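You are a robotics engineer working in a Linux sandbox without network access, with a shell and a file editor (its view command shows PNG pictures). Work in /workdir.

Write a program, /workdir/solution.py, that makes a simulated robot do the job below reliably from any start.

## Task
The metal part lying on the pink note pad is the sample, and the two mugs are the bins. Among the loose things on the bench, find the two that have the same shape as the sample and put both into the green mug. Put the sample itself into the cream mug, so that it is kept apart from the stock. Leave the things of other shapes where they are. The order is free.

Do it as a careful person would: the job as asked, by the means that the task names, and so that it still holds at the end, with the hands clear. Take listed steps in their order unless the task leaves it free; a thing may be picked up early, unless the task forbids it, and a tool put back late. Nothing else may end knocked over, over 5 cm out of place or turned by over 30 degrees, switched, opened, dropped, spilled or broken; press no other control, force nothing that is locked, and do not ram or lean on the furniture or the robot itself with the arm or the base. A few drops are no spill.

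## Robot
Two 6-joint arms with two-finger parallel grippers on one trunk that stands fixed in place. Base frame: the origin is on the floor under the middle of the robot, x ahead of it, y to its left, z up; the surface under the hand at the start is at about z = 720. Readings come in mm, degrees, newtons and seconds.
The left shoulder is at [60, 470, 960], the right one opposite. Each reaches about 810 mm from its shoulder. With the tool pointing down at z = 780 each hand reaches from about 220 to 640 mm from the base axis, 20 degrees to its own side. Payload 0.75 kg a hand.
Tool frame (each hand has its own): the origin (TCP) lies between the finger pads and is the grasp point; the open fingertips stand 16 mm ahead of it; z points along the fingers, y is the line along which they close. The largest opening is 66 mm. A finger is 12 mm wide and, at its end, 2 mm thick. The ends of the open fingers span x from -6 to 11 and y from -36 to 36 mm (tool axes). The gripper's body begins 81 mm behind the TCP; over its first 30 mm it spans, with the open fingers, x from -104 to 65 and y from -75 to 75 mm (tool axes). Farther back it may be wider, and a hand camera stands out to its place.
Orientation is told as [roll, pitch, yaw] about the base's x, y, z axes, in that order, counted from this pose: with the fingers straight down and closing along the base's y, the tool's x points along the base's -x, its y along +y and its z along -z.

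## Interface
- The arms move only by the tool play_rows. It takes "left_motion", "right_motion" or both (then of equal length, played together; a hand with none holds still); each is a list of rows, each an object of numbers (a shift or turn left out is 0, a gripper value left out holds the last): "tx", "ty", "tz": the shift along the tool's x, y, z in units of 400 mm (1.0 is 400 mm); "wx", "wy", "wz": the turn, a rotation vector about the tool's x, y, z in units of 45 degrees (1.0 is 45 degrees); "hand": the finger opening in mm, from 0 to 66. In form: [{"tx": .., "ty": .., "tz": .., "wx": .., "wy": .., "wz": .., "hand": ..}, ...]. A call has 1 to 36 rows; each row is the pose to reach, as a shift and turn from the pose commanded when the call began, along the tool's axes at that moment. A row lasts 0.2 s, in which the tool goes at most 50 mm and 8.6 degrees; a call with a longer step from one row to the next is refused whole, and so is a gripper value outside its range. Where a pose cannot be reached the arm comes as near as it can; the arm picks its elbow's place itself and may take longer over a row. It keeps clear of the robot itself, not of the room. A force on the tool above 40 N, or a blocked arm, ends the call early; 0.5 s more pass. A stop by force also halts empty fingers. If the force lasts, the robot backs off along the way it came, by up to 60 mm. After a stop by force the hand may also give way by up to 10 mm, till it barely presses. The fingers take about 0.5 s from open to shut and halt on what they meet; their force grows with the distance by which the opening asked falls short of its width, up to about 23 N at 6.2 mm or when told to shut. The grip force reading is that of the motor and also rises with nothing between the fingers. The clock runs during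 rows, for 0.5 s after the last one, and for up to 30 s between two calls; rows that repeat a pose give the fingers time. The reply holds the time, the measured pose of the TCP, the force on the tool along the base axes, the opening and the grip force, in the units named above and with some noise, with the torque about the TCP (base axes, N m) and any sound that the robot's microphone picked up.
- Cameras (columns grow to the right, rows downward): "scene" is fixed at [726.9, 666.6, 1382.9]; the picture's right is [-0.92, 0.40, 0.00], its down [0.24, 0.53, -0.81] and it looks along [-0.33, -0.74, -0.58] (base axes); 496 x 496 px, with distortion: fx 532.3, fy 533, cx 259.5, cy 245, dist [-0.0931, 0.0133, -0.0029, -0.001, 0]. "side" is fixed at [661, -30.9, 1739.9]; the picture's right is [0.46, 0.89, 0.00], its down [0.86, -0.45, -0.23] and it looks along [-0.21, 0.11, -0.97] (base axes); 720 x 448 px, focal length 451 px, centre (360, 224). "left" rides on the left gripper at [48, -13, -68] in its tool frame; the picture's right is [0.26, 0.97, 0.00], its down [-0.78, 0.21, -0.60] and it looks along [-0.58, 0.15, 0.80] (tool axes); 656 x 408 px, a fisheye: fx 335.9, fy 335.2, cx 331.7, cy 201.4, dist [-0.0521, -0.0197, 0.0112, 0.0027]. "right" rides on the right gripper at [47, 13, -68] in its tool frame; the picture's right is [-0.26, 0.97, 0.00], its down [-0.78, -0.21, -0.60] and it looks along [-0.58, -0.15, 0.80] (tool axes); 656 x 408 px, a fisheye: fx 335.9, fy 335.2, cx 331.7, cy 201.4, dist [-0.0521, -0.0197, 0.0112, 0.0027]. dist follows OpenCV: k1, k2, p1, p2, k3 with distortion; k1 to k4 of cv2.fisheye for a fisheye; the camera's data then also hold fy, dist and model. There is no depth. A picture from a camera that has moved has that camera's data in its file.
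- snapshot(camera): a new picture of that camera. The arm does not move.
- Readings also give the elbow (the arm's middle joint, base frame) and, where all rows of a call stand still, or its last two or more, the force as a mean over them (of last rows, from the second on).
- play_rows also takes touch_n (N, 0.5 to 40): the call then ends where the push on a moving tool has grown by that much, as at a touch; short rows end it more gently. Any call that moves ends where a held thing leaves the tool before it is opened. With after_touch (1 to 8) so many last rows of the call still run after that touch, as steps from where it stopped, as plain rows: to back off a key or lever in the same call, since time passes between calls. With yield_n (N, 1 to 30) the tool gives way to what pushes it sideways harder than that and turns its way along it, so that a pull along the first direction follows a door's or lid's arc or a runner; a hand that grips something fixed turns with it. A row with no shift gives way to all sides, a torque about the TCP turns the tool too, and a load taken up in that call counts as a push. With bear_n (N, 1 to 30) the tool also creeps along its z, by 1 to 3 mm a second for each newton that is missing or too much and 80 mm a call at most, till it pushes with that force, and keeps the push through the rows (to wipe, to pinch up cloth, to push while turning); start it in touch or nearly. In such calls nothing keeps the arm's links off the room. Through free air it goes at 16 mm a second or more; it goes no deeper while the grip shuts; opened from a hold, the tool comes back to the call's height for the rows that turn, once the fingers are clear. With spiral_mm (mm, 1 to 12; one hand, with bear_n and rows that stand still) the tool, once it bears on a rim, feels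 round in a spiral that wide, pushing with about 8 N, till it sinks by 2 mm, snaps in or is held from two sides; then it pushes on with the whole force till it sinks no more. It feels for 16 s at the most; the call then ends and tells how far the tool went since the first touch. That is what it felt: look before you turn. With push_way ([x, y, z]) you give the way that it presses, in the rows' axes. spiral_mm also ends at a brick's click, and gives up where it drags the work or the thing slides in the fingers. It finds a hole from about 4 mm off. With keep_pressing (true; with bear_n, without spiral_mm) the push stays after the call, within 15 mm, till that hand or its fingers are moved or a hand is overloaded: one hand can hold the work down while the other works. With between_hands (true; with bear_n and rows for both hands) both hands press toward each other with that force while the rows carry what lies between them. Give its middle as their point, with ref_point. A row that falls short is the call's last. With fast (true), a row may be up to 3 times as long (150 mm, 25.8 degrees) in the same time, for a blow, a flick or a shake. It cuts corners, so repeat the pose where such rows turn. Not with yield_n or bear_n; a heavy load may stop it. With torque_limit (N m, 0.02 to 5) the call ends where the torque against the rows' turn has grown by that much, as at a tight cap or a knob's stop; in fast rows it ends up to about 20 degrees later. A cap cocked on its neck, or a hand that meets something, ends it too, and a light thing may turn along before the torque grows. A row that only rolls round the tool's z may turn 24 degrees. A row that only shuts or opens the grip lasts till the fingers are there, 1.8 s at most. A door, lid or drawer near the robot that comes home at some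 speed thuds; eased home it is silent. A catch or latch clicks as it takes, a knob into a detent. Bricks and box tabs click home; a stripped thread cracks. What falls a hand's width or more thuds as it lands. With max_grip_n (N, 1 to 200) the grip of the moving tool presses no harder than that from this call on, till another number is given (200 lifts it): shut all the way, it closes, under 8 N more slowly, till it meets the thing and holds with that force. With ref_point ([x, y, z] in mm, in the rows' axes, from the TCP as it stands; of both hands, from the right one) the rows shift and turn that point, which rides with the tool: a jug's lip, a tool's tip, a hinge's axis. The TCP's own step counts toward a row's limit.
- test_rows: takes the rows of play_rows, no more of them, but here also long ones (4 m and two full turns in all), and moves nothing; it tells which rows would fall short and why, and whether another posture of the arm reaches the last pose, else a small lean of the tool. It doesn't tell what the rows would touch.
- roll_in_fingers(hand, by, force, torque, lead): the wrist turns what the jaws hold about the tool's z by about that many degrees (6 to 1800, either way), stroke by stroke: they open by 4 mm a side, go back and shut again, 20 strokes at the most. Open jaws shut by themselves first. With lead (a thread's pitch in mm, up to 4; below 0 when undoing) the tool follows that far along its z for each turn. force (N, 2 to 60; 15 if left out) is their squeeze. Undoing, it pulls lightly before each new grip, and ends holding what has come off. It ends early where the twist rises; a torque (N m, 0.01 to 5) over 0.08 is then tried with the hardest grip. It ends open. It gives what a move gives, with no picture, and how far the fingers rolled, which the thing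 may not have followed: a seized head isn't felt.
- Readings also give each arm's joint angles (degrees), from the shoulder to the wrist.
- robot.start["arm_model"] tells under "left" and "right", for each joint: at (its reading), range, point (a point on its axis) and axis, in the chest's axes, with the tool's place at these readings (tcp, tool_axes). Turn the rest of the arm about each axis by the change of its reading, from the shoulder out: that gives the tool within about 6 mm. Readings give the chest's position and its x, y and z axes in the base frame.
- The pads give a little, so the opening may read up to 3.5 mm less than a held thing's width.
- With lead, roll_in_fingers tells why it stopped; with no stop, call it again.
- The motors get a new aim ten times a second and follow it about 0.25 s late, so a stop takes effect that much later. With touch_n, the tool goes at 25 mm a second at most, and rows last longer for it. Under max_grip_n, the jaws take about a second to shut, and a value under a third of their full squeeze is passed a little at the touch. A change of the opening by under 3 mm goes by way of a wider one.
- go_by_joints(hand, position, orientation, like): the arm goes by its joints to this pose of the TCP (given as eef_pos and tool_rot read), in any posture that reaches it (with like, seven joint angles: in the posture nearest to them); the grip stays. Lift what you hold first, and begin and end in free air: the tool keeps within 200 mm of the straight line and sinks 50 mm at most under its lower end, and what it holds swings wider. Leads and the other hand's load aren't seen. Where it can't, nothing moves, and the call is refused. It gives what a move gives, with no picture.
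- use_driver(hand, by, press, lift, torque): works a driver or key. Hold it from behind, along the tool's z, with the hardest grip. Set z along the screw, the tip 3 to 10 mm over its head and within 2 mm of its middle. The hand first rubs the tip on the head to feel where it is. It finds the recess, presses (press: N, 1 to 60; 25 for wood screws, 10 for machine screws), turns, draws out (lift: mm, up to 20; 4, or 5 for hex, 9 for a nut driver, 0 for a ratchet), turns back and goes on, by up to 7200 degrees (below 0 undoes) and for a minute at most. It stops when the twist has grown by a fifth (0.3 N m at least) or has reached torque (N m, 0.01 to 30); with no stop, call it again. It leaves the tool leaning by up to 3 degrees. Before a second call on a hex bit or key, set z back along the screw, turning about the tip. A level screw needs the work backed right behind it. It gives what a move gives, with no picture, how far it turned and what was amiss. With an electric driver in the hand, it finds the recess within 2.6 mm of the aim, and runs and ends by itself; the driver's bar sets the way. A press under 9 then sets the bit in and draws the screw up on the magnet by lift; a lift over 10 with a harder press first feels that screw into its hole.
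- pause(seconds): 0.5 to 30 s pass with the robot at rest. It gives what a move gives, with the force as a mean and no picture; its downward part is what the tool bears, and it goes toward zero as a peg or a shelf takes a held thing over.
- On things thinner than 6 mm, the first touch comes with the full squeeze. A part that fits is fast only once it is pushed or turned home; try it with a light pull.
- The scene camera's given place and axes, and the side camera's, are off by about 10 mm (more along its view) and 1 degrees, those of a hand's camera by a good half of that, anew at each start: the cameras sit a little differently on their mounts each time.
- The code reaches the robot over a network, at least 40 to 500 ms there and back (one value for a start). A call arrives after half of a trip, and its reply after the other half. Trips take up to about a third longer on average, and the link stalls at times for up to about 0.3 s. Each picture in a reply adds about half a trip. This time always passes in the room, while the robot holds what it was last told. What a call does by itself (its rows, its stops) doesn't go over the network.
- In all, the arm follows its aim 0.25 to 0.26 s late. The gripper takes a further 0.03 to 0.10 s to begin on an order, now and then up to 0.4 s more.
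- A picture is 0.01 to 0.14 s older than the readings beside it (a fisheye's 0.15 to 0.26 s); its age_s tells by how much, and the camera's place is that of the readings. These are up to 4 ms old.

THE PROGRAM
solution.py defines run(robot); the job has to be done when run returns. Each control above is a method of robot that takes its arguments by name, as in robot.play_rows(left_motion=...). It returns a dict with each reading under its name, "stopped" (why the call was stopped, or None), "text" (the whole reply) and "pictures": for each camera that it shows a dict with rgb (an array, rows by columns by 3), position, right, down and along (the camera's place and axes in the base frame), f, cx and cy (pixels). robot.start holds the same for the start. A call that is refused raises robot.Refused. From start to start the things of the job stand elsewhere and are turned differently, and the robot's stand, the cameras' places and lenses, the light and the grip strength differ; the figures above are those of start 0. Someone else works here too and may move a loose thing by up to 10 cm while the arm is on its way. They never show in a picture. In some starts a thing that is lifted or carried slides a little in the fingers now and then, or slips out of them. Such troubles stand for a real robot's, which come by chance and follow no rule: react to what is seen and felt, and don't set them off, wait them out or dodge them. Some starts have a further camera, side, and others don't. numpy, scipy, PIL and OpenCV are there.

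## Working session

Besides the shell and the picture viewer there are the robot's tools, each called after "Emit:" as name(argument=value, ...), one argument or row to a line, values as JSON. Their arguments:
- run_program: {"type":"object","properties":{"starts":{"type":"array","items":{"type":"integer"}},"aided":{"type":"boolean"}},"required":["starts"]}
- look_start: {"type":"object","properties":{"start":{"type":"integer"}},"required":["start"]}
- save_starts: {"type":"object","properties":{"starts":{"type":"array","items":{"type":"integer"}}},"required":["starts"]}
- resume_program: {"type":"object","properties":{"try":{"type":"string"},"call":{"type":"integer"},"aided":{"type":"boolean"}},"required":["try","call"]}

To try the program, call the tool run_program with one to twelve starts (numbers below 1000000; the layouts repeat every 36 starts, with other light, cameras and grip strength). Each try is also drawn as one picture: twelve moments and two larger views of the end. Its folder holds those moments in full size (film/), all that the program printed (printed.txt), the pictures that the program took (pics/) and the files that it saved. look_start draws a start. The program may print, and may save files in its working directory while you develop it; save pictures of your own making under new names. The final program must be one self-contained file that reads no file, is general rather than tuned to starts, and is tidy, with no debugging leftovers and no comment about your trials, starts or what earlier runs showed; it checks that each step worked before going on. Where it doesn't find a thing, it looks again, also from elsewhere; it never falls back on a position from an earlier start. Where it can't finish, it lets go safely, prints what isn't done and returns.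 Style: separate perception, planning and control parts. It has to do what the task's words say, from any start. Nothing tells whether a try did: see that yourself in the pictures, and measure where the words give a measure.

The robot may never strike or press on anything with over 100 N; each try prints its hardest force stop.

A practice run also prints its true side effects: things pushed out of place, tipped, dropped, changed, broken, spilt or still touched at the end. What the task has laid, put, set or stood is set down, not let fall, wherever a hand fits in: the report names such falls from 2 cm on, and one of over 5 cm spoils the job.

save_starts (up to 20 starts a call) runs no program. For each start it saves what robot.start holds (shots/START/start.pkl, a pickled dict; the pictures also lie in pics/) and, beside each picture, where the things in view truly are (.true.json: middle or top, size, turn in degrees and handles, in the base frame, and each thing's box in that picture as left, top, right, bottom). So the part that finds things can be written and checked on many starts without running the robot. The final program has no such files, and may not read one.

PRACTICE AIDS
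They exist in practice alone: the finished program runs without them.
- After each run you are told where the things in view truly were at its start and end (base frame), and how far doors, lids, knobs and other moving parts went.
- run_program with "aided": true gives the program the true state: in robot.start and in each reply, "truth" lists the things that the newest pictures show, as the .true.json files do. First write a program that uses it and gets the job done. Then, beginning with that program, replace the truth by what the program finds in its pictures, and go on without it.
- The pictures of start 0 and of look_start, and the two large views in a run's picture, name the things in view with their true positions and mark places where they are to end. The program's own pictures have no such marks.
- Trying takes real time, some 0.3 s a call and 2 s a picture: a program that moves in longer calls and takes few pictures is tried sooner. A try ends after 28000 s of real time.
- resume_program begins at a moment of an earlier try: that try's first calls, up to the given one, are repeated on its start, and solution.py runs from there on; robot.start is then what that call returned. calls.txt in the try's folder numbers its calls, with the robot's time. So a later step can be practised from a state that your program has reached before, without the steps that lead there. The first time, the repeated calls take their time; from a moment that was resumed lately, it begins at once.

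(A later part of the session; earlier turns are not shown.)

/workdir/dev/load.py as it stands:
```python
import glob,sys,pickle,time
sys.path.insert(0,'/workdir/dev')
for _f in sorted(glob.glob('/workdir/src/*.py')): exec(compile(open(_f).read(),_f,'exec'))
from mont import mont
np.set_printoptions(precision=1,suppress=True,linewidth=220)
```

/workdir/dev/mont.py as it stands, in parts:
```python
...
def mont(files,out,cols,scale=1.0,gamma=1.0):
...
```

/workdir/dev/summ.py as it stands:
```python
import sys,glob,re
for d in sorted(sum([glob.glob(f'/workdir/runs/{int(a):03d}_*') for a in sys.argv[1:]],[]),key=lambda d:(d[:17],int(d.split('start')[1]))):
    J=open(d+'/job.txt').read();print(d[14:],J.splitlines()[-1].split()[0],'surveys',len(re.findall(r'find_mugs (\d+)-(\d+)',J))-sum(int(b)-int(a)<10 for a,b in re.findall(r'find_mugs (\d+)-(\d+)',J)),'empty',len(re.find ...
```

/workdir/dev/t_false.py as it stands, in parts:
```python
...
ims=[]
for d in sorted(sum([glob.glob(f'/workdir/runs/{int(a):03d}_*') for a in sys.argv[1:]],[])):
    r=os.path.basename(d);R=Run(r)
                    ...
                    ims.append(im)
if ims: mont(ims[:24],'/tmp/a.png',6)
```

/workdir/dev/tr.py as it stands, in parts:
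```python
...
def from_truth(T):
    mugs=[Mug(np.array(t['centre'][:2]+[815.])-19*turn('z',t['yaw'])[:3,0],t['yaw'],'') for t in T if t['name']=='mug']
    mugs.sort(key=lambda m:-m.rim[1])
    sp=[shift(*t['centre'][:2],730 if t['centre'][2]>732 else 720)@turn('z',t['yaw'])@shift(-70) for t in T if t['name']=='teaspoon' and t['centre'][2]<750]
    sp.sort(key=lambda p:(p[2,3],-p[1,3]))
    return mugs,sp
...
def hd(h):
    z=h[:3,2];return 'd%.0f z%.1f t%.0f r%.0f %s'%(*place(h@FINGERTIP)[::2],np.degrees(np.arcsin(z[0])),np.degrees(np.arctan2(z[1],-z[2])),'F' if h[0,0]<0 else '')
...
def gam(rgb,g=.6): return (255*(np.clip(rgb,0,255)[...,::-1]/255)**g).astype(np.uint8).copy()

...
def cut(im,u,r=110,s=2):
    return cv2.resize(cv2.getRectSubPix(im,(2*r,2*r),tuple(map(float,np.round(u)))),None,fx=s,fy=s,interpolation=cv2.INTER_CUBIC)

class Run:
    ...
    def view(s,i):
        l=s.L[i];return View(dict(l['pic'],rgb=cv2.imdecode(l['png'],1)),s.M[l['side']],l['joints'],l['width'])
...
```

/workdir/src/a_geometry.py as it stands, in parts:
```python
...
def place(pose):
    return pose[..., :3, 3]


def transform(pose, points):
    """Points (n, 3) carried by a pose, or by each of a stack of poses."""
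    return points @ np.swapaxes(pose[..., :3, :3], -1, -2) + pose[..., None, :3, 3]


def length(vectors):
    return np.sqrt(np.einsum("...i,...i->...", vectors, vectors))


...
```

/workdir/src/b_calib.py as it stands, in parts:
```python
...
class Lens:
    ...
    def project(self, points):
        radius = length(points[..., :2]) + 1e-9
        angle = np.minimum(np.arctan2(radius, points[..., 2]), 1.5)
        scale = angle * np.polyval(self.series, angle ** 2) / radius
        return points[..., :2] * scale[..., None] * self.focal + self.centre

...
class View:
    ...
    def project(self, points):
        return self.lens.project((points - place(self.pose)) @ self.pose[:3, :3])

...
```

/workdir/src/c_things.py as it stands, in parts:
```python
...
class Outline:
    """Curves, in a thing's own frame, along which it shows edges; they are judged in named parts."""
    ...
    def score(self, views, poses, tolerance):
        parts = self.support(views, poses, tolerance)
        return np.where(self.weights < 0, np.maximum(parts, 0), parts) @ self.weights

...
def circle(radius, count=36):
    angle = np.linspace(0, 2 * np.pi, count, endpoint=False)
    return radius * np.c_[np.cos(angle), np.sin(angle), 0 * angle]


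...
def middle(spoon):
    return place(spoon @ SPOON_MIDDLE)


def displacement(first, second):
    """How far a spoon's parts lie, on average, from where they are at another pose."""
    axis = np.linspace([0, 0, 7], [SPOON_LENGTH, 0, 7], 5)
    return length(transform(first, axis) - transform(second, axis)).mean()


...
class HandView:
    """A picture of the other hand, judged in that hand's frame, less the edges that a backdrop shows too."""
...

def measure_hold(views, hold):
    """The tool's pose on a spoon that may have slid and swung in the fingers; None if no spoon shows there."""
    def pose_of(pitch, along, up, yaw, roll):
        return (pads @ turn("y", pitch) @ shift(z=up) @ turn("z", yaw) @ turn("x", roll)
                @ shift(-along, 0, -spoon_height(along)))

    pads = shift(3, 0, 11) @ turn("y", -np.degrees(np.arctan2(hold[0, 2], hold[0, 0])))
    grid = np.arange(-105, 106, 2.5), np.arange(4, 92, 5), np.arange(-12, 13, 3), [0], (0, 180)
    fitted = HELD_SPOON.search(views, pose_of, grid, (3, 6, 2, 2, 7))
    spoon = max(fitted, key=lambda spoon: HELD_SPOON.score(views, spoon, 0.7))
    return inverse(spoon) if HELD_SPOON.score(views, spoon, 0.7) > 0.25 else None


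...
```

```bash
cd /workdir/dev; python summ.py 16; for r in 20 22 23 25 26 28; do grep measure_hold ../runs/016_start$r/job.txt | sed "s/^/$r /; s/measure_hold//; s/array//; s/[][()',]//g; s/  */ /g"; done; sed -n 16,28p ../runs/016_start28/job.txt | cut -c1-250; sed -n 110,126p ../runs/016_start28/spy.txt | cut -c1-250; sed -n 3,4p ../runs/016_start22/job.txt
```

```text
016_start20 280 surveys 1 empty 1 mugmoved 0 stand [1, 1, 1] done 3
016_start22 310 surveys 2 empty 0 mugmoved 0 stand [1, 1, 2] done 3
016_start23 200 surveys 1 empty 0 mugmoved 0 stand [1, 1, 2] done 3
016_start25 221 surveys 1 empty 0 mugmoved 0 stand [1, 1, 2] done 3
016_start26 214 surveys 1 empty 1 mugmoved 0 stand [2, 1, 2] done 3
016_start28 269 surveys 1 empty 0 mugmoved 0 stand [1, 1] done 2
20 84 21-22 d46 z1.1 t9 r1 d46 z3.0 t13 r5 0.5 71. 69. 17. 33. 18. 4. -21. 9
20 88 23-23 d46 z3.0 t13 r5 d45 z5.0 t13 r-9 0.43 63. 41. 2. 25. 92. 3. 0. 7
20 133 30-31 d45 z-2.0 t-6 r4 d51 z6.6 t13 r1 0.63 79. 78. 43. 33. 42. -4. -41. 8
20 143 32-33 d51 z6.6 t13 r1 d52 z7.4 t11 r1 0.52 68. 68. 30. 25. 28. 1. -54. 8
20 147 34-34 d52 z7.4 t11 r1 d51 z6.4 t11 r-6 0.61 69. 73. 41. 55. 53. 2. 0. 6
20 260 54-55 d42 z6.9 t8 r-176 d41 z2.1 t15 r15 0.44 62. 48. 17. 41. 34. -1. -36. 7
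20 264 56-56 d41 z2.1 t15 r15 d41 z2.4 t14 r13 0.44 62. 36. 19. 36. 66. -0. 0. 8
22 144 39-40 d46 z2.2 t9 r1 d44 z2.7 t12 r11 0.48 61. 39. 41. 25. 77. 1. -17. 8
22 148 41-41 d44 z2.7 t12 r11 d43 z1.1 t12 r3 0.46 68. 27. 44. 17. 77. -4. 0. 7
22 213 53-54 d40 z-1.2 t16 r17 F d37 z-0.3 t16 r13 F 0.41 46. 52. 29. 35. 22. -0. -33. 9
22 217 55-55 d37 z-0.3 t16 r13 F d37 z-0.6 t16 r9 F 0.38 32. 38. 41. 36. 53. -0. 0. 7
22 286 65-66 d46 z-0.6 t10 r0 d45 z0.8 t13 r-2 0.47 59. 54. 15. 40. 64. -5. -40. 9
22 290 67-67 d45 z0.8 t13 r-2 d50 z1.8 t12 r-7 0.35 57. 18. 11. 61. 45. 1. -12. 7
23 85 21-22 d45 z4.2 t13 r0 d43 z3.1 t16 r6 0.56 58. 63. 37. 43. 85. -2. -35. 6
23 89 23-23 d43 z3.1 t16 r6 d41 z2.6 t17 r5 0.57 33. 67. 59. 68. 85. 0. 0. 5
23 134 30-31 d48 z-0.1 t4 r-0 d48 z-1.5 t6 r4 0.61 87. 80. 29. -32. 81. 1. -38. 6
23 138 32-32 d48 z-1.5 t6 r4 d49 z1.7 t6 r-1 0.31 27. 44. 47. 6. 0. 0. -31. 4
23 180 39-40 d46 z-0.3 t-1 r1 d48 z1.3 t2 r14 0.55 65. 70. 29. 41. 48. -2. -3. 5
23 184 41-41 d48 z1.3 t2 r14 d48 z2.1 t3 r16 0.56 92. 40. 41. 56. 32. -12. -8. 6
25 84 21-22 d46 z1.4 t8 r-0 d41 z5.5 t7 r-16 0.5 75. 52. 25. 12. 71. 8. -21. 11
25 88 23-23 d41 z5.5 t7 r-16 d40 z5.8 t9 r-10 0.44 53. 55. 20. 23. 50. -5. 0. 12
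25 152 35-36 d49 z0.5 t11 r-1 d50 z2.5 t15 r-1 0.46 64. 42. 30. 37. 49. -0. -37. 6
25 156 37-37 d50 z2.5 t15 r-1 d49 z2.3 t20 r-5 0.41 60. 8. 61. 39. 48. -12. 0. 8
25 199 44-45 d47 z-0.1 t10 r0 d48 z-1.3 t11 r-1 0.41 48. 47. 17. 52. 33. -1. -36. 9
25 203 46-46 d48 z-1.3 t11 r-1 d49 z2.8 t10 r-3 0.29 43. 38. 12. 27. 6. 2. 7. 7
26 84 21-22 d45 z2.0 t8 r4 d48 z6.9 t-11 r168 0.32 53. 52. 7. -5. 1. -5. -31. 9
26 88 23-23 d48 z6.9 t-11 r168 d42 z4.5 t9 r-9 0.63 97. 52. 26. 32. 97. -10. -14. 2
26 133 30-31 d47 z1.0 t10 r-0 d52 z2.9 t20 r4 0.39 55. 42. 31. 7. 31. -10. -54. 4
26 137 32-32 d52 z2.9 t20 r4 d53 z3.1 t15 r-4 0.7 93. 71. 55. 47. 48. -1. 0. 4
26 193 43-44 d49 z0.0 t-1 r2 F d41 z1.0 t0 r-9 F 0.31 45. 31. 26. 7. 28. 0. -28. 8
26 197 45-45 d41 z1.0 t0 r-9 F d47 z4.0 t-0 r10 F 0.38 55. 8. 29. 68. 61. -11. -27. 4
28 84 21-22 d44 z5.7 t4 r5 d39 z2.8 t2 r12 0.44 76. 42. 12. 52. 7. -1. -21. 5
28 88 23-23 d39 z2.8 t2 r12 d42 z1.4 t5 r-8 0.28 53. 18. 16. 24. 7. -2. 0. 6
28 248 63-64 d48 z0.3 t4 r3 F d48 z1.3 t5 r-4 F 0.59 77. 67. 23. 53. 60. -1. -26. 7
28 252 65-65 d48 z1.3 t5 r-4 F d43 z0.3 t3 r-5 F 0.47 82. 26. 35. 31. 43. -8. -23. 7
 90 release [-9.6, -5.1, 5.3]
104 find_mugs 24-26 [('cream', array([444.,  24., 816.]), 180), ('green', array([465., 128., 816.]), 354)]
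104 standing_spoons 24-26 ['(436 44 791 y-87 p-66 OVER)[38. 59.  9. 13. -2.]']
104 find_spoons 24-26 ['(419 245 732 y-38 p-1)0.53']
104 plan the first matching spoon 5.7 l d47 z1.1 t25 r-6 
110 find_spoons 27-28 ['(239 39 727 y-106 p1)0.65']
115 spoon_below 29-29 ('(238 39 727 y-106 p1)', array([59., 15., 41., -2.,  3.]))
119 land (array([ 0.9, -0.1,  0.5]), 721.7, [-7.1, 15.6, 12.5])
120 PRINT Setback: the left fingers stand 0.0 mm apart, which is no spoon's handle.
121 PRINT While recovering: the left arm stopped: stopped in row 1 (left hand): the force on the tool passed its limit at 40 N (the readings are from after the stop); the commanded pose is now the measured one.
122 release [0.1, 2.1, 5.1]
124 plan the first matching spoon 7.8 l d47 z1.1 t25 r-6 F
131 find_spoons 30-31 ['(194 62 727 y-110 p-1)0.29']
110 snapshot left None     ('t', 424, 245, 727, -39, 0) ('m', 489, 122, 767, -7, 0) ('t', 244, 38, 727, -107, 0) ('t', 443, 44, 792, -84, 71) ('m', 430, 20, 767, 179, 0)
111 play_rows left 153.2  [239.7, 11.4, 884.6] [-4.5, 18.8, -1.2] 34.0 ('t', 424, 245, 727, -39, 0) ('m', 489, 122, 767, -7, 0) ('t', 244, 38, 727, -107, 0) ('t', 443, 44, 792, -84, 71) ('m', 430, 20, 767, 179, 0)
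112 go_by_joints left 154.9  [221.0, 27.0, 811.7] [8.6, -20.2, -5.7] 34.0 ('t', 424, 245, 727, -39, 0) ('m', 489, 122, 767, -7, 0) ('t', 244, 38, 727, -107, 0) ('t', 443, 44, 792, -84, 71) ('m', 430, 20, 767, 179, 0)
113 go_by_joints left 156.6  [250.3, 61.9, 778.7] [9.0, -13.8, -8.6] 34.0 ('t', 424, 245, 727, -39, 0) ('m', 489, 122, 767, -7, 0) ('t', 244, 38, 727, -107, 0) ('t', 443, 44, 792, -84, 71) ('m', 430, 20, 767, 179, 0)
114 pause seconds 157.7     ('t', 424, 245, 727, -39, 0) ('m', 489, 122, 767, -7, 0) ('t', 244, 38, 727, -107, 0) ('t', 443, 44, 792, -84, 71) ('m', 430, 20, 767, 179, 0)
115 snapshot left None     ('t', 424, 245, 727, -39, 0) ('m', 489, 122, 767, -7, 0) ('t', 244, 38, 727, -107, 0) ('t', 443, 44, 792, -84, 71) ('m', 430, 20, 767, 179, 0)
116 play_rows left 158.8  [250.3, 62.6, 778.6] [6.7, -10.7, -9.6] 22.0 ('t', 424, 245, 727, -39, 0) ('m', 489, 122, 767, -7, 0) ('t', 244, 38, 727, -107, 0) ('t', 443, 44, 792, -84, 71) ('m', 430, 20, 767, 179, 0)
117 play_rows left 160.4  [252.1, 65.5, 744.3] [-7.5, 11.7, 8.1] 22.0 ('t', 424, 245, 727, -39, 0) ('m', 489, 122, 767, -7, 0) ('t', 200, 62, 727, -111, 13) ('t', 443, 44, 792, -84, 71) ('m', 430, 20, 767, 179, 0)
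118 play_rows left 162.5  [251.3, 63.8, 734.4] [-6.0, 13.6, 16.3] 21.2 ('t', 424, 245, 727, -39, 0) ('m', 489, 122, 767, -7, 0) ('t', 200, 62, 727, -111, 13) ('t', 443, 44, 792, -84, 71) ('m', 430, 20, 767, 179, 0)
119 play_rows left 163.2  [251.4, 63.7, 734.4] [-7.1, 15.6, 12.5] 21.1 ('t', 424, 245, 727, -39, 0) ('m', 489, 122, 767, -7, 0) ('t', 200, 62, 727, -111, 13) ('t', 443, 44, 792, -84, 71) ('m', 430, 20, 767, 179, 0)
120 play_rows left 164.8  [251.8, 63.2, 733.4] [-2.8, 7.9, 7.4] 0.0 ('t', 424, 245, 727, -39, 0) ('m', 489, 122, 767, -7, 0) ('t', 200, 62, 727, -111, 13) ('t', 443, 44, 792, -84, 71) ('m', 430, 20, 767, 179, 0)
121 play_rows left 165.6 stopped in row 1 (left hand): the force on the tool passed its limit at 40 N (the readings are from after the stop); the commanded pose is now the measured one [248.9, 63.2, 734.1] [2.5, -3.9, 1.0] 7.8 ('t', 424, 245, 727, -3
122 play_rows left 167.0  [246.3, 63.4, 734.6] [0.1, 2.1, 5.1] 20.7 ('t', 424, 245, 727, -39, 0) ('m', 489, 122, 767, -7, 0) ('t', 200, 62, 727, -111, 13) ('t', 443, 44, 792, -84, 71) ('m', 430, 20, 767, 179, 0)
123 play_rows left 168.3  [248.2, 58.9, 787.8] [8.5, -12.2, -9.4] 21.8 ('t', 424, 245, 727, -39, 0) ('m', 489, 122, 767, -7, 0) ('t', 200, 62, 727, -111, 13) ('t', 443, 44, 792, -84, 71) ('m', 430, 20, 767, 179, 0)
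124 play_rows left 169.5  [248.0, 59.1, 788.0] [7.2, -10.5, -9.1] 65.6 ('t', 424, 245, 727, -39, 0) ('m', 489, 122, 767, -7, 0) ('t', 200, 62, 727, -111, 13) ('t', 443, 44, 792, -84, 71) ('m', 430, 20, 767, 179, 0)
125 go_by_joints left 170.8  [247.0, 57.8, 846.9] [-1.6, 2.6, -10.0] 65.6 ('t', 424, 245, 727, -39, 0) ('m', 489, 122, 767, -7, 0) ('t', 200, 62, 727, -111, 13) ('t', 443, 44, 792, -84, 71) ('m', 430, 20, 767, 179, 0)
126 go_by_joints left 172.4  [144.2, -22.1, 919.6] [-1.9, 23.7, -4.4] 65.6 ('t', 424, 245, 727, -39, 0) ('m', 489, 122, 767, -7, 0) ('t', 200, 62, 727, -111, 13) ('t', 443, 44, 792, -84, 71) ('m', 430, 20, 767, 179, 0)
 59 find_mugs 0-17 [('green', array([462., 131., 816.]), 30), ('cream', array([ 569., -112.,  816.]), 36)]
 59 find_spoons 0-17 ['(252 -58 727 y0 p1)0.58', '(229 167 727 y9 p1)0.48', '(392 -218 735 y-88 p2)0.45', '(632 -144 738 y85 p-11 OVER)0.34']
```

```bash
cd /workdir/dev; sed -n '16,$p' ../runs/016_start25/job.txt | grep -v measure_hold| cut -c1-160; grep -n "('m', 49" ../runs/016_start25/spy.txt | sed "s/.*^//" | awk '{print $1,$2}' | tr '\n' ' '; grep -o "^[0-9]* \|('m', 49[^)]*)" ../runs/016_start25/spy.txt | tr -d '\n' | grep -o "[0-9]* ('m'[^)]*)" | uniq -f1
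```

```text
105 find_mugs 24-26 [('green', array([504., 148., 814.]), 141), ('cream', array([550.,  -2., 814.]), 258)]
105 standing_spoons 24-26 ['(562 14 789 y-120 p-57 OVER)[53. 82. 62. -7. -8.]']
105 find_spoons 24-26 []
105 plan the first matching spoon 5.2 l d47 z0.0 t-5 r-0 
113 find_spoons 27-28 ['(321 260 725 y6 p0)0.59']
118 spoon_below 29-29 ('None', array([-0.,  0., -1., -1., -1.]))
118 PRINT Setback: the first matching spoon is no longer under the hand.
119 release [7.8, -7.7, -7.6]
121 plan the first matching spoon 5.9 l d47 z0.0 t5 r-0 F
127 find_spoons 30-31 ['(412 225 734 y4 p3)0.37']
127 plan the first matching spoon 7.8 l d40 z0.0 t10 r-0 
127 plan the first matching spoon 7.8 l d40 z0.0 t10 r-0 
133 find_spoons 32-33 ['(410 216 724 y0 p-1)0.43']
133 plan the first matching spoon 6.4 l d47 z0.0 t10 r-0 
137 spoon_below 34-34 ('(411 216 724 y0 p-1)', array([60.,  1., 20.,  2.,  2.]))
141 land (array([ 1.4, -0.7, -2. ]), 718.0, [-6.5, 6.9, 8.6])
145 bring_over 3.5 bend 1 tip [ 4. 10. 12.] pitch 64
149 mug_has_moved 35-35 ('green', False, array([-2., -3., -0.]), 0.68)
153 bring_over 2.1 bend 1 tip [ 4. 10. 12.] pitch 60
156 mug_has_moved 37-37 ('green', False, array([-2., -5., -0.]), 0.72)
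158 release [-9.3, 2.4, 5.1]
171 find_mugs 38-40 [('cream', array([550.,  -0., 815.]), 66), ('green', array([502., 146., 813.]), 138)]
171 standing_spoons 38-40 ['(501 122 788 y59 p-62 OVER)[44. 73. 21.  8. -2.]']
171 find_spoons 38-40 []
171 plan the second matching spoon 1.7 l d47 z0.0 t10 r-0 
177 find_spoons 41-42 ['(298 -15 725 y-156 p1)0.54']
183 spoon_below 43-43 ('(297 -16 726 y-156 p0)', array([42., 12.,  9., -0.,  1.]))
187 land (array([-0.1, -1. , -1.9]), 718.1, [-7.4, 13.3, 7.8])
192 bring_over 4.4 bend 1 tip [-2.  7. 12.] pitch 72
196 mug_has_moved 44-44 ('green', False, array([1., 0., 0.]), 0.52)
200 bring_over 2.1 bend 1 tip [ 3.  6. 18.] pitch 79
203 mug_has_moved 46-46 ('green', False, array([ 0., -1.,  0.]), 0.57)
205 release [-1.0, 2.6, 2.4]
219 find_mugs 47-49 [('cream', array([551.,   0., 816.]), 75), ('green', array([503., 147., 814.]), 135)]
219 standing_spoons 47-49 ['(513 149 784 y148 p-45 OVER)[58. 62. -3. -2.  3.]', '(497 126 790 y87 p-58 OVER)[59. 40. 36. -2. -0.]']
219 find_spoons 47-49 []
221 PRINT Done: the sample into the cream mug.
221 PRINT Done: the first matching spoon into the green mug.
221 PRINT Done: the second matching spoon into the green mug.
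1:1 go_by_joints 2:2 go_by_joints 3:3 pause 4:4 snapshot 5:5 go_by_joints 6:6 pause 7:7 snapshot 8:8 go_by_joints 9:9 pause 10:10 snapshot 11:11 go_by_joints 12:12 pause 13:13 snapshot 14:14 go_by_joints 15:15 pause 16:16 snapshot 17:17 go_by_joints 18:18 pause 19:19 snapshot 20:20 go_by_joints 21:21 go_by_joints 22:22 pause 23:23 snapshot 24:24 go_by_joints 25:25 pause 26:26 snapshot 27:27 go_by_joints 28:28 pause 29:29 snapshot 30:30 go_by_joints 31:31 go_by_joints 32:32 go_by_joints 33:33 pause 34:34 snapshot 35:35 go_by_joints 36:36 pause 37:37 snapshot 38:38 go_by_joints 39:39 pause 40:40 snapshot 41:41 go_by_joints 42:42 pause 43:43 snapshot 44:44 go_by_joints 45:45 pause 46:46 snapshot 47:47 go_by_joints 48:48 pause 49:49 snapshot 50:50 go_by_joints 51:51 go_by_joints 52:52 pause 53:53 snapshot 54:54 go_by_joints 55:55 pause 56:56 snapshot 57:57 go_by_joints 58:58 pause 59:59 snapshot 60:60 go_by_joints 61:61 pause 62:62 snapshot 63:63 go_by_joints 64:64 pause 65:65 snapshot 66:66 play_rows 67:67 go_by_joints 68:68 pause 69:69 snapshot 70:70 play_rows 71:71 play_rows 72:72 play_rows 73:73 play_rows 74:74 play_rows 75:75 play_rows 76:76 go_by_joints 77:77 go_by_joints 78:78 go_by_joints 79:79 go_by_joints 80:80 pause 81:81 snapshot 82:82 play_rows 83:83 pause 84:84 snapshot 85:85 go_by_joints 86:86 play_rows 87:87 pause 88:88 snapshot 89:89 play_rows 90:90 play_rows 91:91 play_rows 92:92 play_rows 93:93 go_by_joints 94:94 go_by_joints 95:95 go_by_joints 96:96 go_by_joints 97:97 pause 98:98 snapshot 99:99 go_by_joints 100:100 go_by_joints 101:101 pause 102:102 snapshot 103:103 go_by_joints 104:104 pause 105:105 snapshot 106:106 go_by_joints 107:107 go_by_joints 108:108 go_by_joints 109:109 pause 110:110 snapshot 111:111 go_by_joints 112:112 pause 113:113 snapshot 114:114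 play_rows 115:115 go_by_joints 116:116 go_by_joints 117:117 pause 118:118 snapshot 119:119 play_rows 120:120 play_rows 121:121 play_rows 122:122 go_by_joints 123:123 pause 124:124 snapshot 125:125 go_by_joints 126:126 pause 127:127 snapshot 128:128 go_by_joints 129:129 pause 130:130 snapshot 131:131 go_by_joints 132:132 pause 133:133 snapshot 134:134 play_rows 135:135 go_by_joints 136:136 pause 137:137 snapshot 138:138 play_rows 139:139 play_rows 140:140 play_rows 141:141 play_rows 142:142 play_rows 143:143 play_rows 144:144 go_by_joints 145:145 go_by_joints 146:146 go_by_joints 147:147 go_by_joints 148:148 pause 149:149 snapshot 150:150 play_rows 151:151 pause 152:152 snapshot 153:153 go_by_joints 154:154 play_rows 155:155 pause 156:156 snapshot 157:157 play_rows 158:158 play_rows 159:159 play_rows 160:160 play_rows 161:161 go_by_joints 162:162 go_by_joints 163:163 go_by_joints 164:164 pause 165:165 snapshot 166:166 go_by_joints 167:167 pause 168:168 snapshot 169:169 go_by_joints 170:170 pause 171:171 snapshot 172:172 go_by_joints 173:173 pause 174:174 snapshot 175:175 go_by_joints 176:176 pause 177:177 snapshot 178:178 play_rows 179:179 go_by_joints 180:180 go_by_joints 181:181 go_by_joints 182:182 pause 183:183 snapshot 184:184 play_rows 185:185 play_rows 186:186 play_rows 187:187 play_rows 188:188 play_rows 189:189 play_rows 190:190 go_by_joints 191:191 go_by_joints 192:192 go_by_joints 193:193 go_by_joints 194:194 go_by_joints 195:195 pause 196:196 snapshot 197:197 play_rows 198:198 pause 199:199 snapshot 200:200 go_by_joints 201:201 play_rows 202:202 pause 203:203 snapshot 204:204 play_rows 205:205 play_rows 206:206 play_rows 207:207 play_rows 208:208 go_by_joints 209:209 go_by_joints 210:210 go_by_joints 211:211 go_by_joints 212:212 pause 213:213 snapshot 214:214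 go_by_joints 215:215 pause 216:216 snapshot 217:217 go_by_joints 218:218 pause 219:219 snapshot 220:220 go_by_joints 221:221 go_by_joints 1 ('m', 499, 160, 767, 129, 0)
143 ('m', 496, 155, 768, 136, 0)
144 ('m', 496, 155, 767, 136, 0)
```

```bash
cd /workdir/dev; cat > t_hold4.py <<'E'
from tr import *
import os,load
C=[];g=Outline.search
def spy(s,*a,**k):
    r=g(s,*a,**k);C[:]=r;return r
Outline.search=spy
ims=[];out=[]
for d in sorted(sum([glob.glob(f'/workdir/runs/{int(a):03d}_*') for a in sys.argv[1:]],[])):
    r=os.path.basename(d);R=Run(r)
    for name,I,a,res in R.calls:
        if name!='measure_hold': continue
        H,h=a;V=[HandView(R.view(i),T,R.L[i]['width']*0+6.3,R.view(b),m) for i,(T,b,m) in zip(I,H)]
        T=V[0].tool
        tr=min([t for t in R.L[I[0]]['truth'] if t['name']=='teaspoon'],key=lambda t:length(t['centre']-place(T)))
        t0=time.time();measure_hold(V,h);t0=time.time()-t0
        S=sorted([(HELD_SPOON.score(V,p,.7),length(middle(T@p)-tr['centre']),k) for k,p in enumerate(C)])[::-1]
        p=C[S[0][2]];far=[s for s in S if displacement(C[s[2]],p)>15]
        out.append('%s_%s:%d%s %d(e%d dt%d)/%d'%(r[1:3],r[9:],I[0],'*'*(len(V)==1),100*S[0][0],S[0][1],abs(np.degrees(np.arcsin((T@p)[2,0])))-(90-abs(90-tr['tilt'])),100*far[0][0] if far else 0))
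        if S[0][0]<.36:
            v=V[0].view;c=v.project(middle(T@p));rad=100
            im=cv2.resize(cut(gam(v.rgb*(.6+.4*v.free[...,None])),c,rad,1),(400,400),interpolation=cv2.INTER_CUBIC)
            for u in (v.project(transform(T@p,HELD_SPOON.points[:68]))-np.round(c))*200/rad+199.5: cv2.circle(im,tuple((u*16).astype(int).tolist()),12,(0,0,255),-1,cv2.LINE_AA,4)
            ims.append(im)
print('; '.join(out),t0)
if ims: mont(ims[:8],'/tmp/a.png',4)
E
python t_hold4.py 16
```

```text
16_20:21 49(e7 dt0)/4; 16_20:23* 43(e7 dt0)/30; 16_20:30 63(e7 dt-2)/35; 16_20:32 51(e7 dt-1)/12; 16_20:34* 60(e6 dt0)/20; 16_20:54 43(e7 dt-1)/24; 16_20:56* 43(e7 dt0)/19; 16_22:39 48(e7 dt0)/36; 16_22:41* 40(e7 dt2)/31; 16_22:53 41(e6 dt-1)/25; 16_22:55* 36(e7 dt1)/18; 16_22:65 47(e8 dt-1)/32; 16_22:67* 35(e6 dt-1)/20; 16_23:21 55(e3 dt1)/33; 16_23:23* 56(e4 dt1)/39; 16_23:30 60(e4 dt-1)/19; 16_23:32* 31(e4 dt-1)/25; 16_23:39 55(e3 dt-2)/34; 16_23:41* 56(e5 dt-4)/17; 16_25:21 50(e11 dt-2)/26; 16_25:23* 43(e11 dt0)/25; 16_25:35 46(e6 dt-2)/23; 16_25:37* 41(e8 dt1)/24; 16_25:44 40(e9 dt0)/25; 16_25:46* 28(e7 dt-1)/19; 16_26:21 32(e9 dt-21)/29; 16_26:23* 62(e2 dt0)/21; 16_26:30 39(e3 dt2)/34; 16_26:32* 68(e4 dt-4)/22; 16_26:43 32(e6 dt0)/26; 16_26:45* 37(e3 dt0)/23; 16_28:21 37(e6 dt0)/6; 16_28:23* 27(e5 dt0)/19; 16_28:63 59(e6 dt0)/32; 16_28:65* 46(e7 dt-1)/34 0.8878476619720459
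```

View /tmp/a.png

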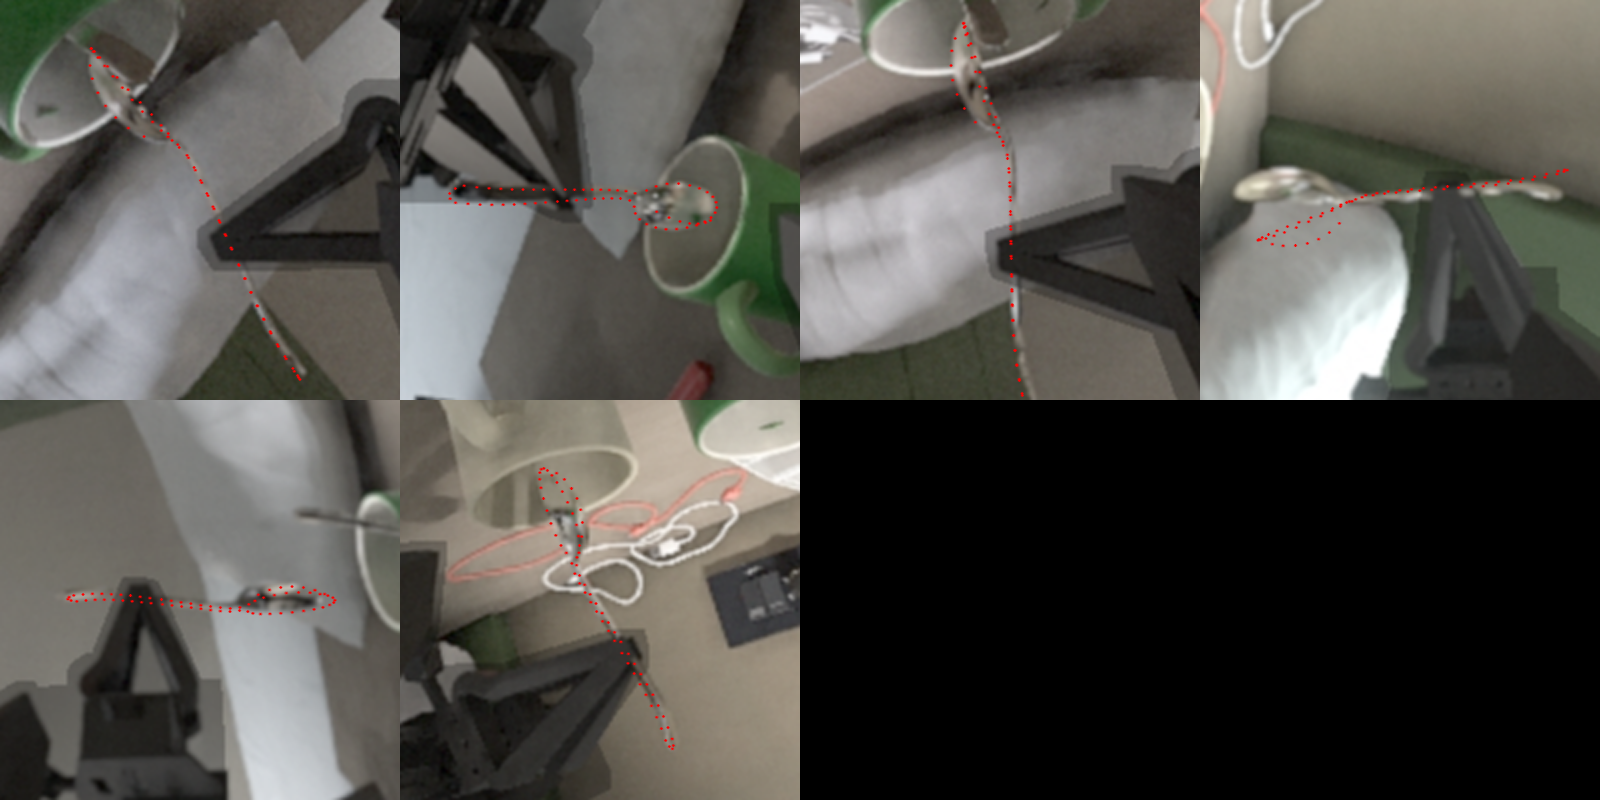

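```bash
cd /workdir/dev; cat > t_hold5.py <<'E'
from tr import *
import os
ims=[]
for d in sorted(glob.glob('/workdir/runs/016_*')):
    r=os.path.basename(d);R=Run(r)
    for name,I,a,res in R.calls:
        if name!='measure_hold' or len(I)<2: continue
        H,h=a;V=[HandView(R.view(i),T,6.3,R.view(b),m) for i,(T,b,m) in zip(I,H)]
        P=[measure_hold([v],h) for v in V]
        g=[cv2.cvtColor(v.view.rgb,cv2.COLOR_RGB2GRAY).astype(np.float32)[20:200,100:550] for v in V]
        print(r[9:],I,np.round(cv2.phaseCorrelate(*g)[0],1),[None if p is None else (hd(p),round(float(HELD_SPOON.score([v],inverse(p),.7)),2)) for p,v in zip(P,V)],round(HELD_SPOON.score(V,inverse(res),.7),2))
        if r[9:]=='26': ims+=[cut(gam(x),V[0].view.project(middle(V[0].tool@inverse(h))),100,2) for x in (V[1].view.rgb,abs(V[0].view.rgb.astype(int)-V[1].view.rgb)*2)]
mont(ims,'/tmp/a.png',4)
E
python t_hold5.py
```

```text
20 [21, 22] [ 0.6 -0.9] [('d47 z3.4 t13 r8 ', 0.49), ('d49 z2.4 t13 r1 ', 0.61)] 0.5
20 [30, 31] [-1.9 -0.2] [('d51 z5.6 t11 r-12 ', 0.72), ('d47 z6.4 t8 r5 ', 0.64)] 0.63
20 [32, 33] [-0.6 -0.7] [('d54 z7.3 t11 r-7 ', 0.56), ('d51 z6.9 t11 r-3 ', 0.55)] 0.52
20 [54, 55] [-0.6 -0.6] [('d42 z2.5 t14 r14 ', 0.47), ('d42 z2.0 t15 r17 ', 0.45)] 0.44
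22 [39, 40] [0.3 0.9] [('d44 z3.1 t11 r10 ', 0.52), ('d35 z6.4 t-9 r158 ', 0.43)] 0.48
22 [53, 54] [-0.5 -0. ] [('d33 z-0.9 t11 r13 F', 0.4), ('d39 z-1.1 t14 r10 F', 0.42)] 0.41
22 [65, 66] [-0.3 -0.6] [('d45 z1.2 t12 r-1 ', 0.46), ('d51 z1.3 t12 r4 ', 0.47)] 0.47
23 [21, 22] [-0.6 -0.4] [('d43 z3.7 t16 r5 ', 0.6), ('d43 z2.7 t17 r9 ', 0.59)] 0.56
23 [30, 31] [0.7 0.6] [('d48 z-2.0 t5 r5 ', 0.53), ('d49 z-0.2 t5 r-6 ', 0.66)] 0.61
23 [39, 40] [-0.1 -0.3] [('d47 z2.7 t6 r16 ', 0.42), ('d44 z0.6 t4 r18 ', 0.61)] 0.55
25 [21, 22] [ 1.5 -0. ] [('d40 z6.2 t7 r-15 ', 0.53), ('d40 z4.9 t6 r-18 ', 0.55)] 0.5
25 [35, 36] [-0.8  0. ] [('d48 z2.4 t15 r-6 ', 0.57), ('d50 z1.3 t16 r-6 ', 0.46)] 0.46
25 [44, 45] [ 0.1 -0.7] [('d47 z-1.1 t11 r-1 ', 0.5), ('d49 z-0.1 t10 r4 ', 0.38)] 0.41
26 [21, 22] [1.6 0.1] [('d43 z5.5 t7 r-19 ', 0.5), ('d45 z2.2 t11 r9 ', 0.6)] 0.32
26 [30, 31] [0.6 0.4] [('d53 z3.2 t17 r-6 ', 0.51), ('d55 z7.3 t18 r-8 ', 0.49)] 0.39
26 [43, 44] [0.4 0.2] [('d43 z0.8 t1 r-3 F', 0.48), ('d50 z4.4 t-2 r8 F', 0.37)] 0.31
28 [21, 22] [0.2 0.7] [('d39 z2.7 t2 r11 ', 0.43), ('d42 z2.8 t4 r5 ', 0.55)] 0.44
28 [63, 64] [-0.3  0.4] [('d47 z0.7 t4 r1 F', 0.57), ('d47 z2.4 t3 r11 F', 0.36)] 0.59
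```

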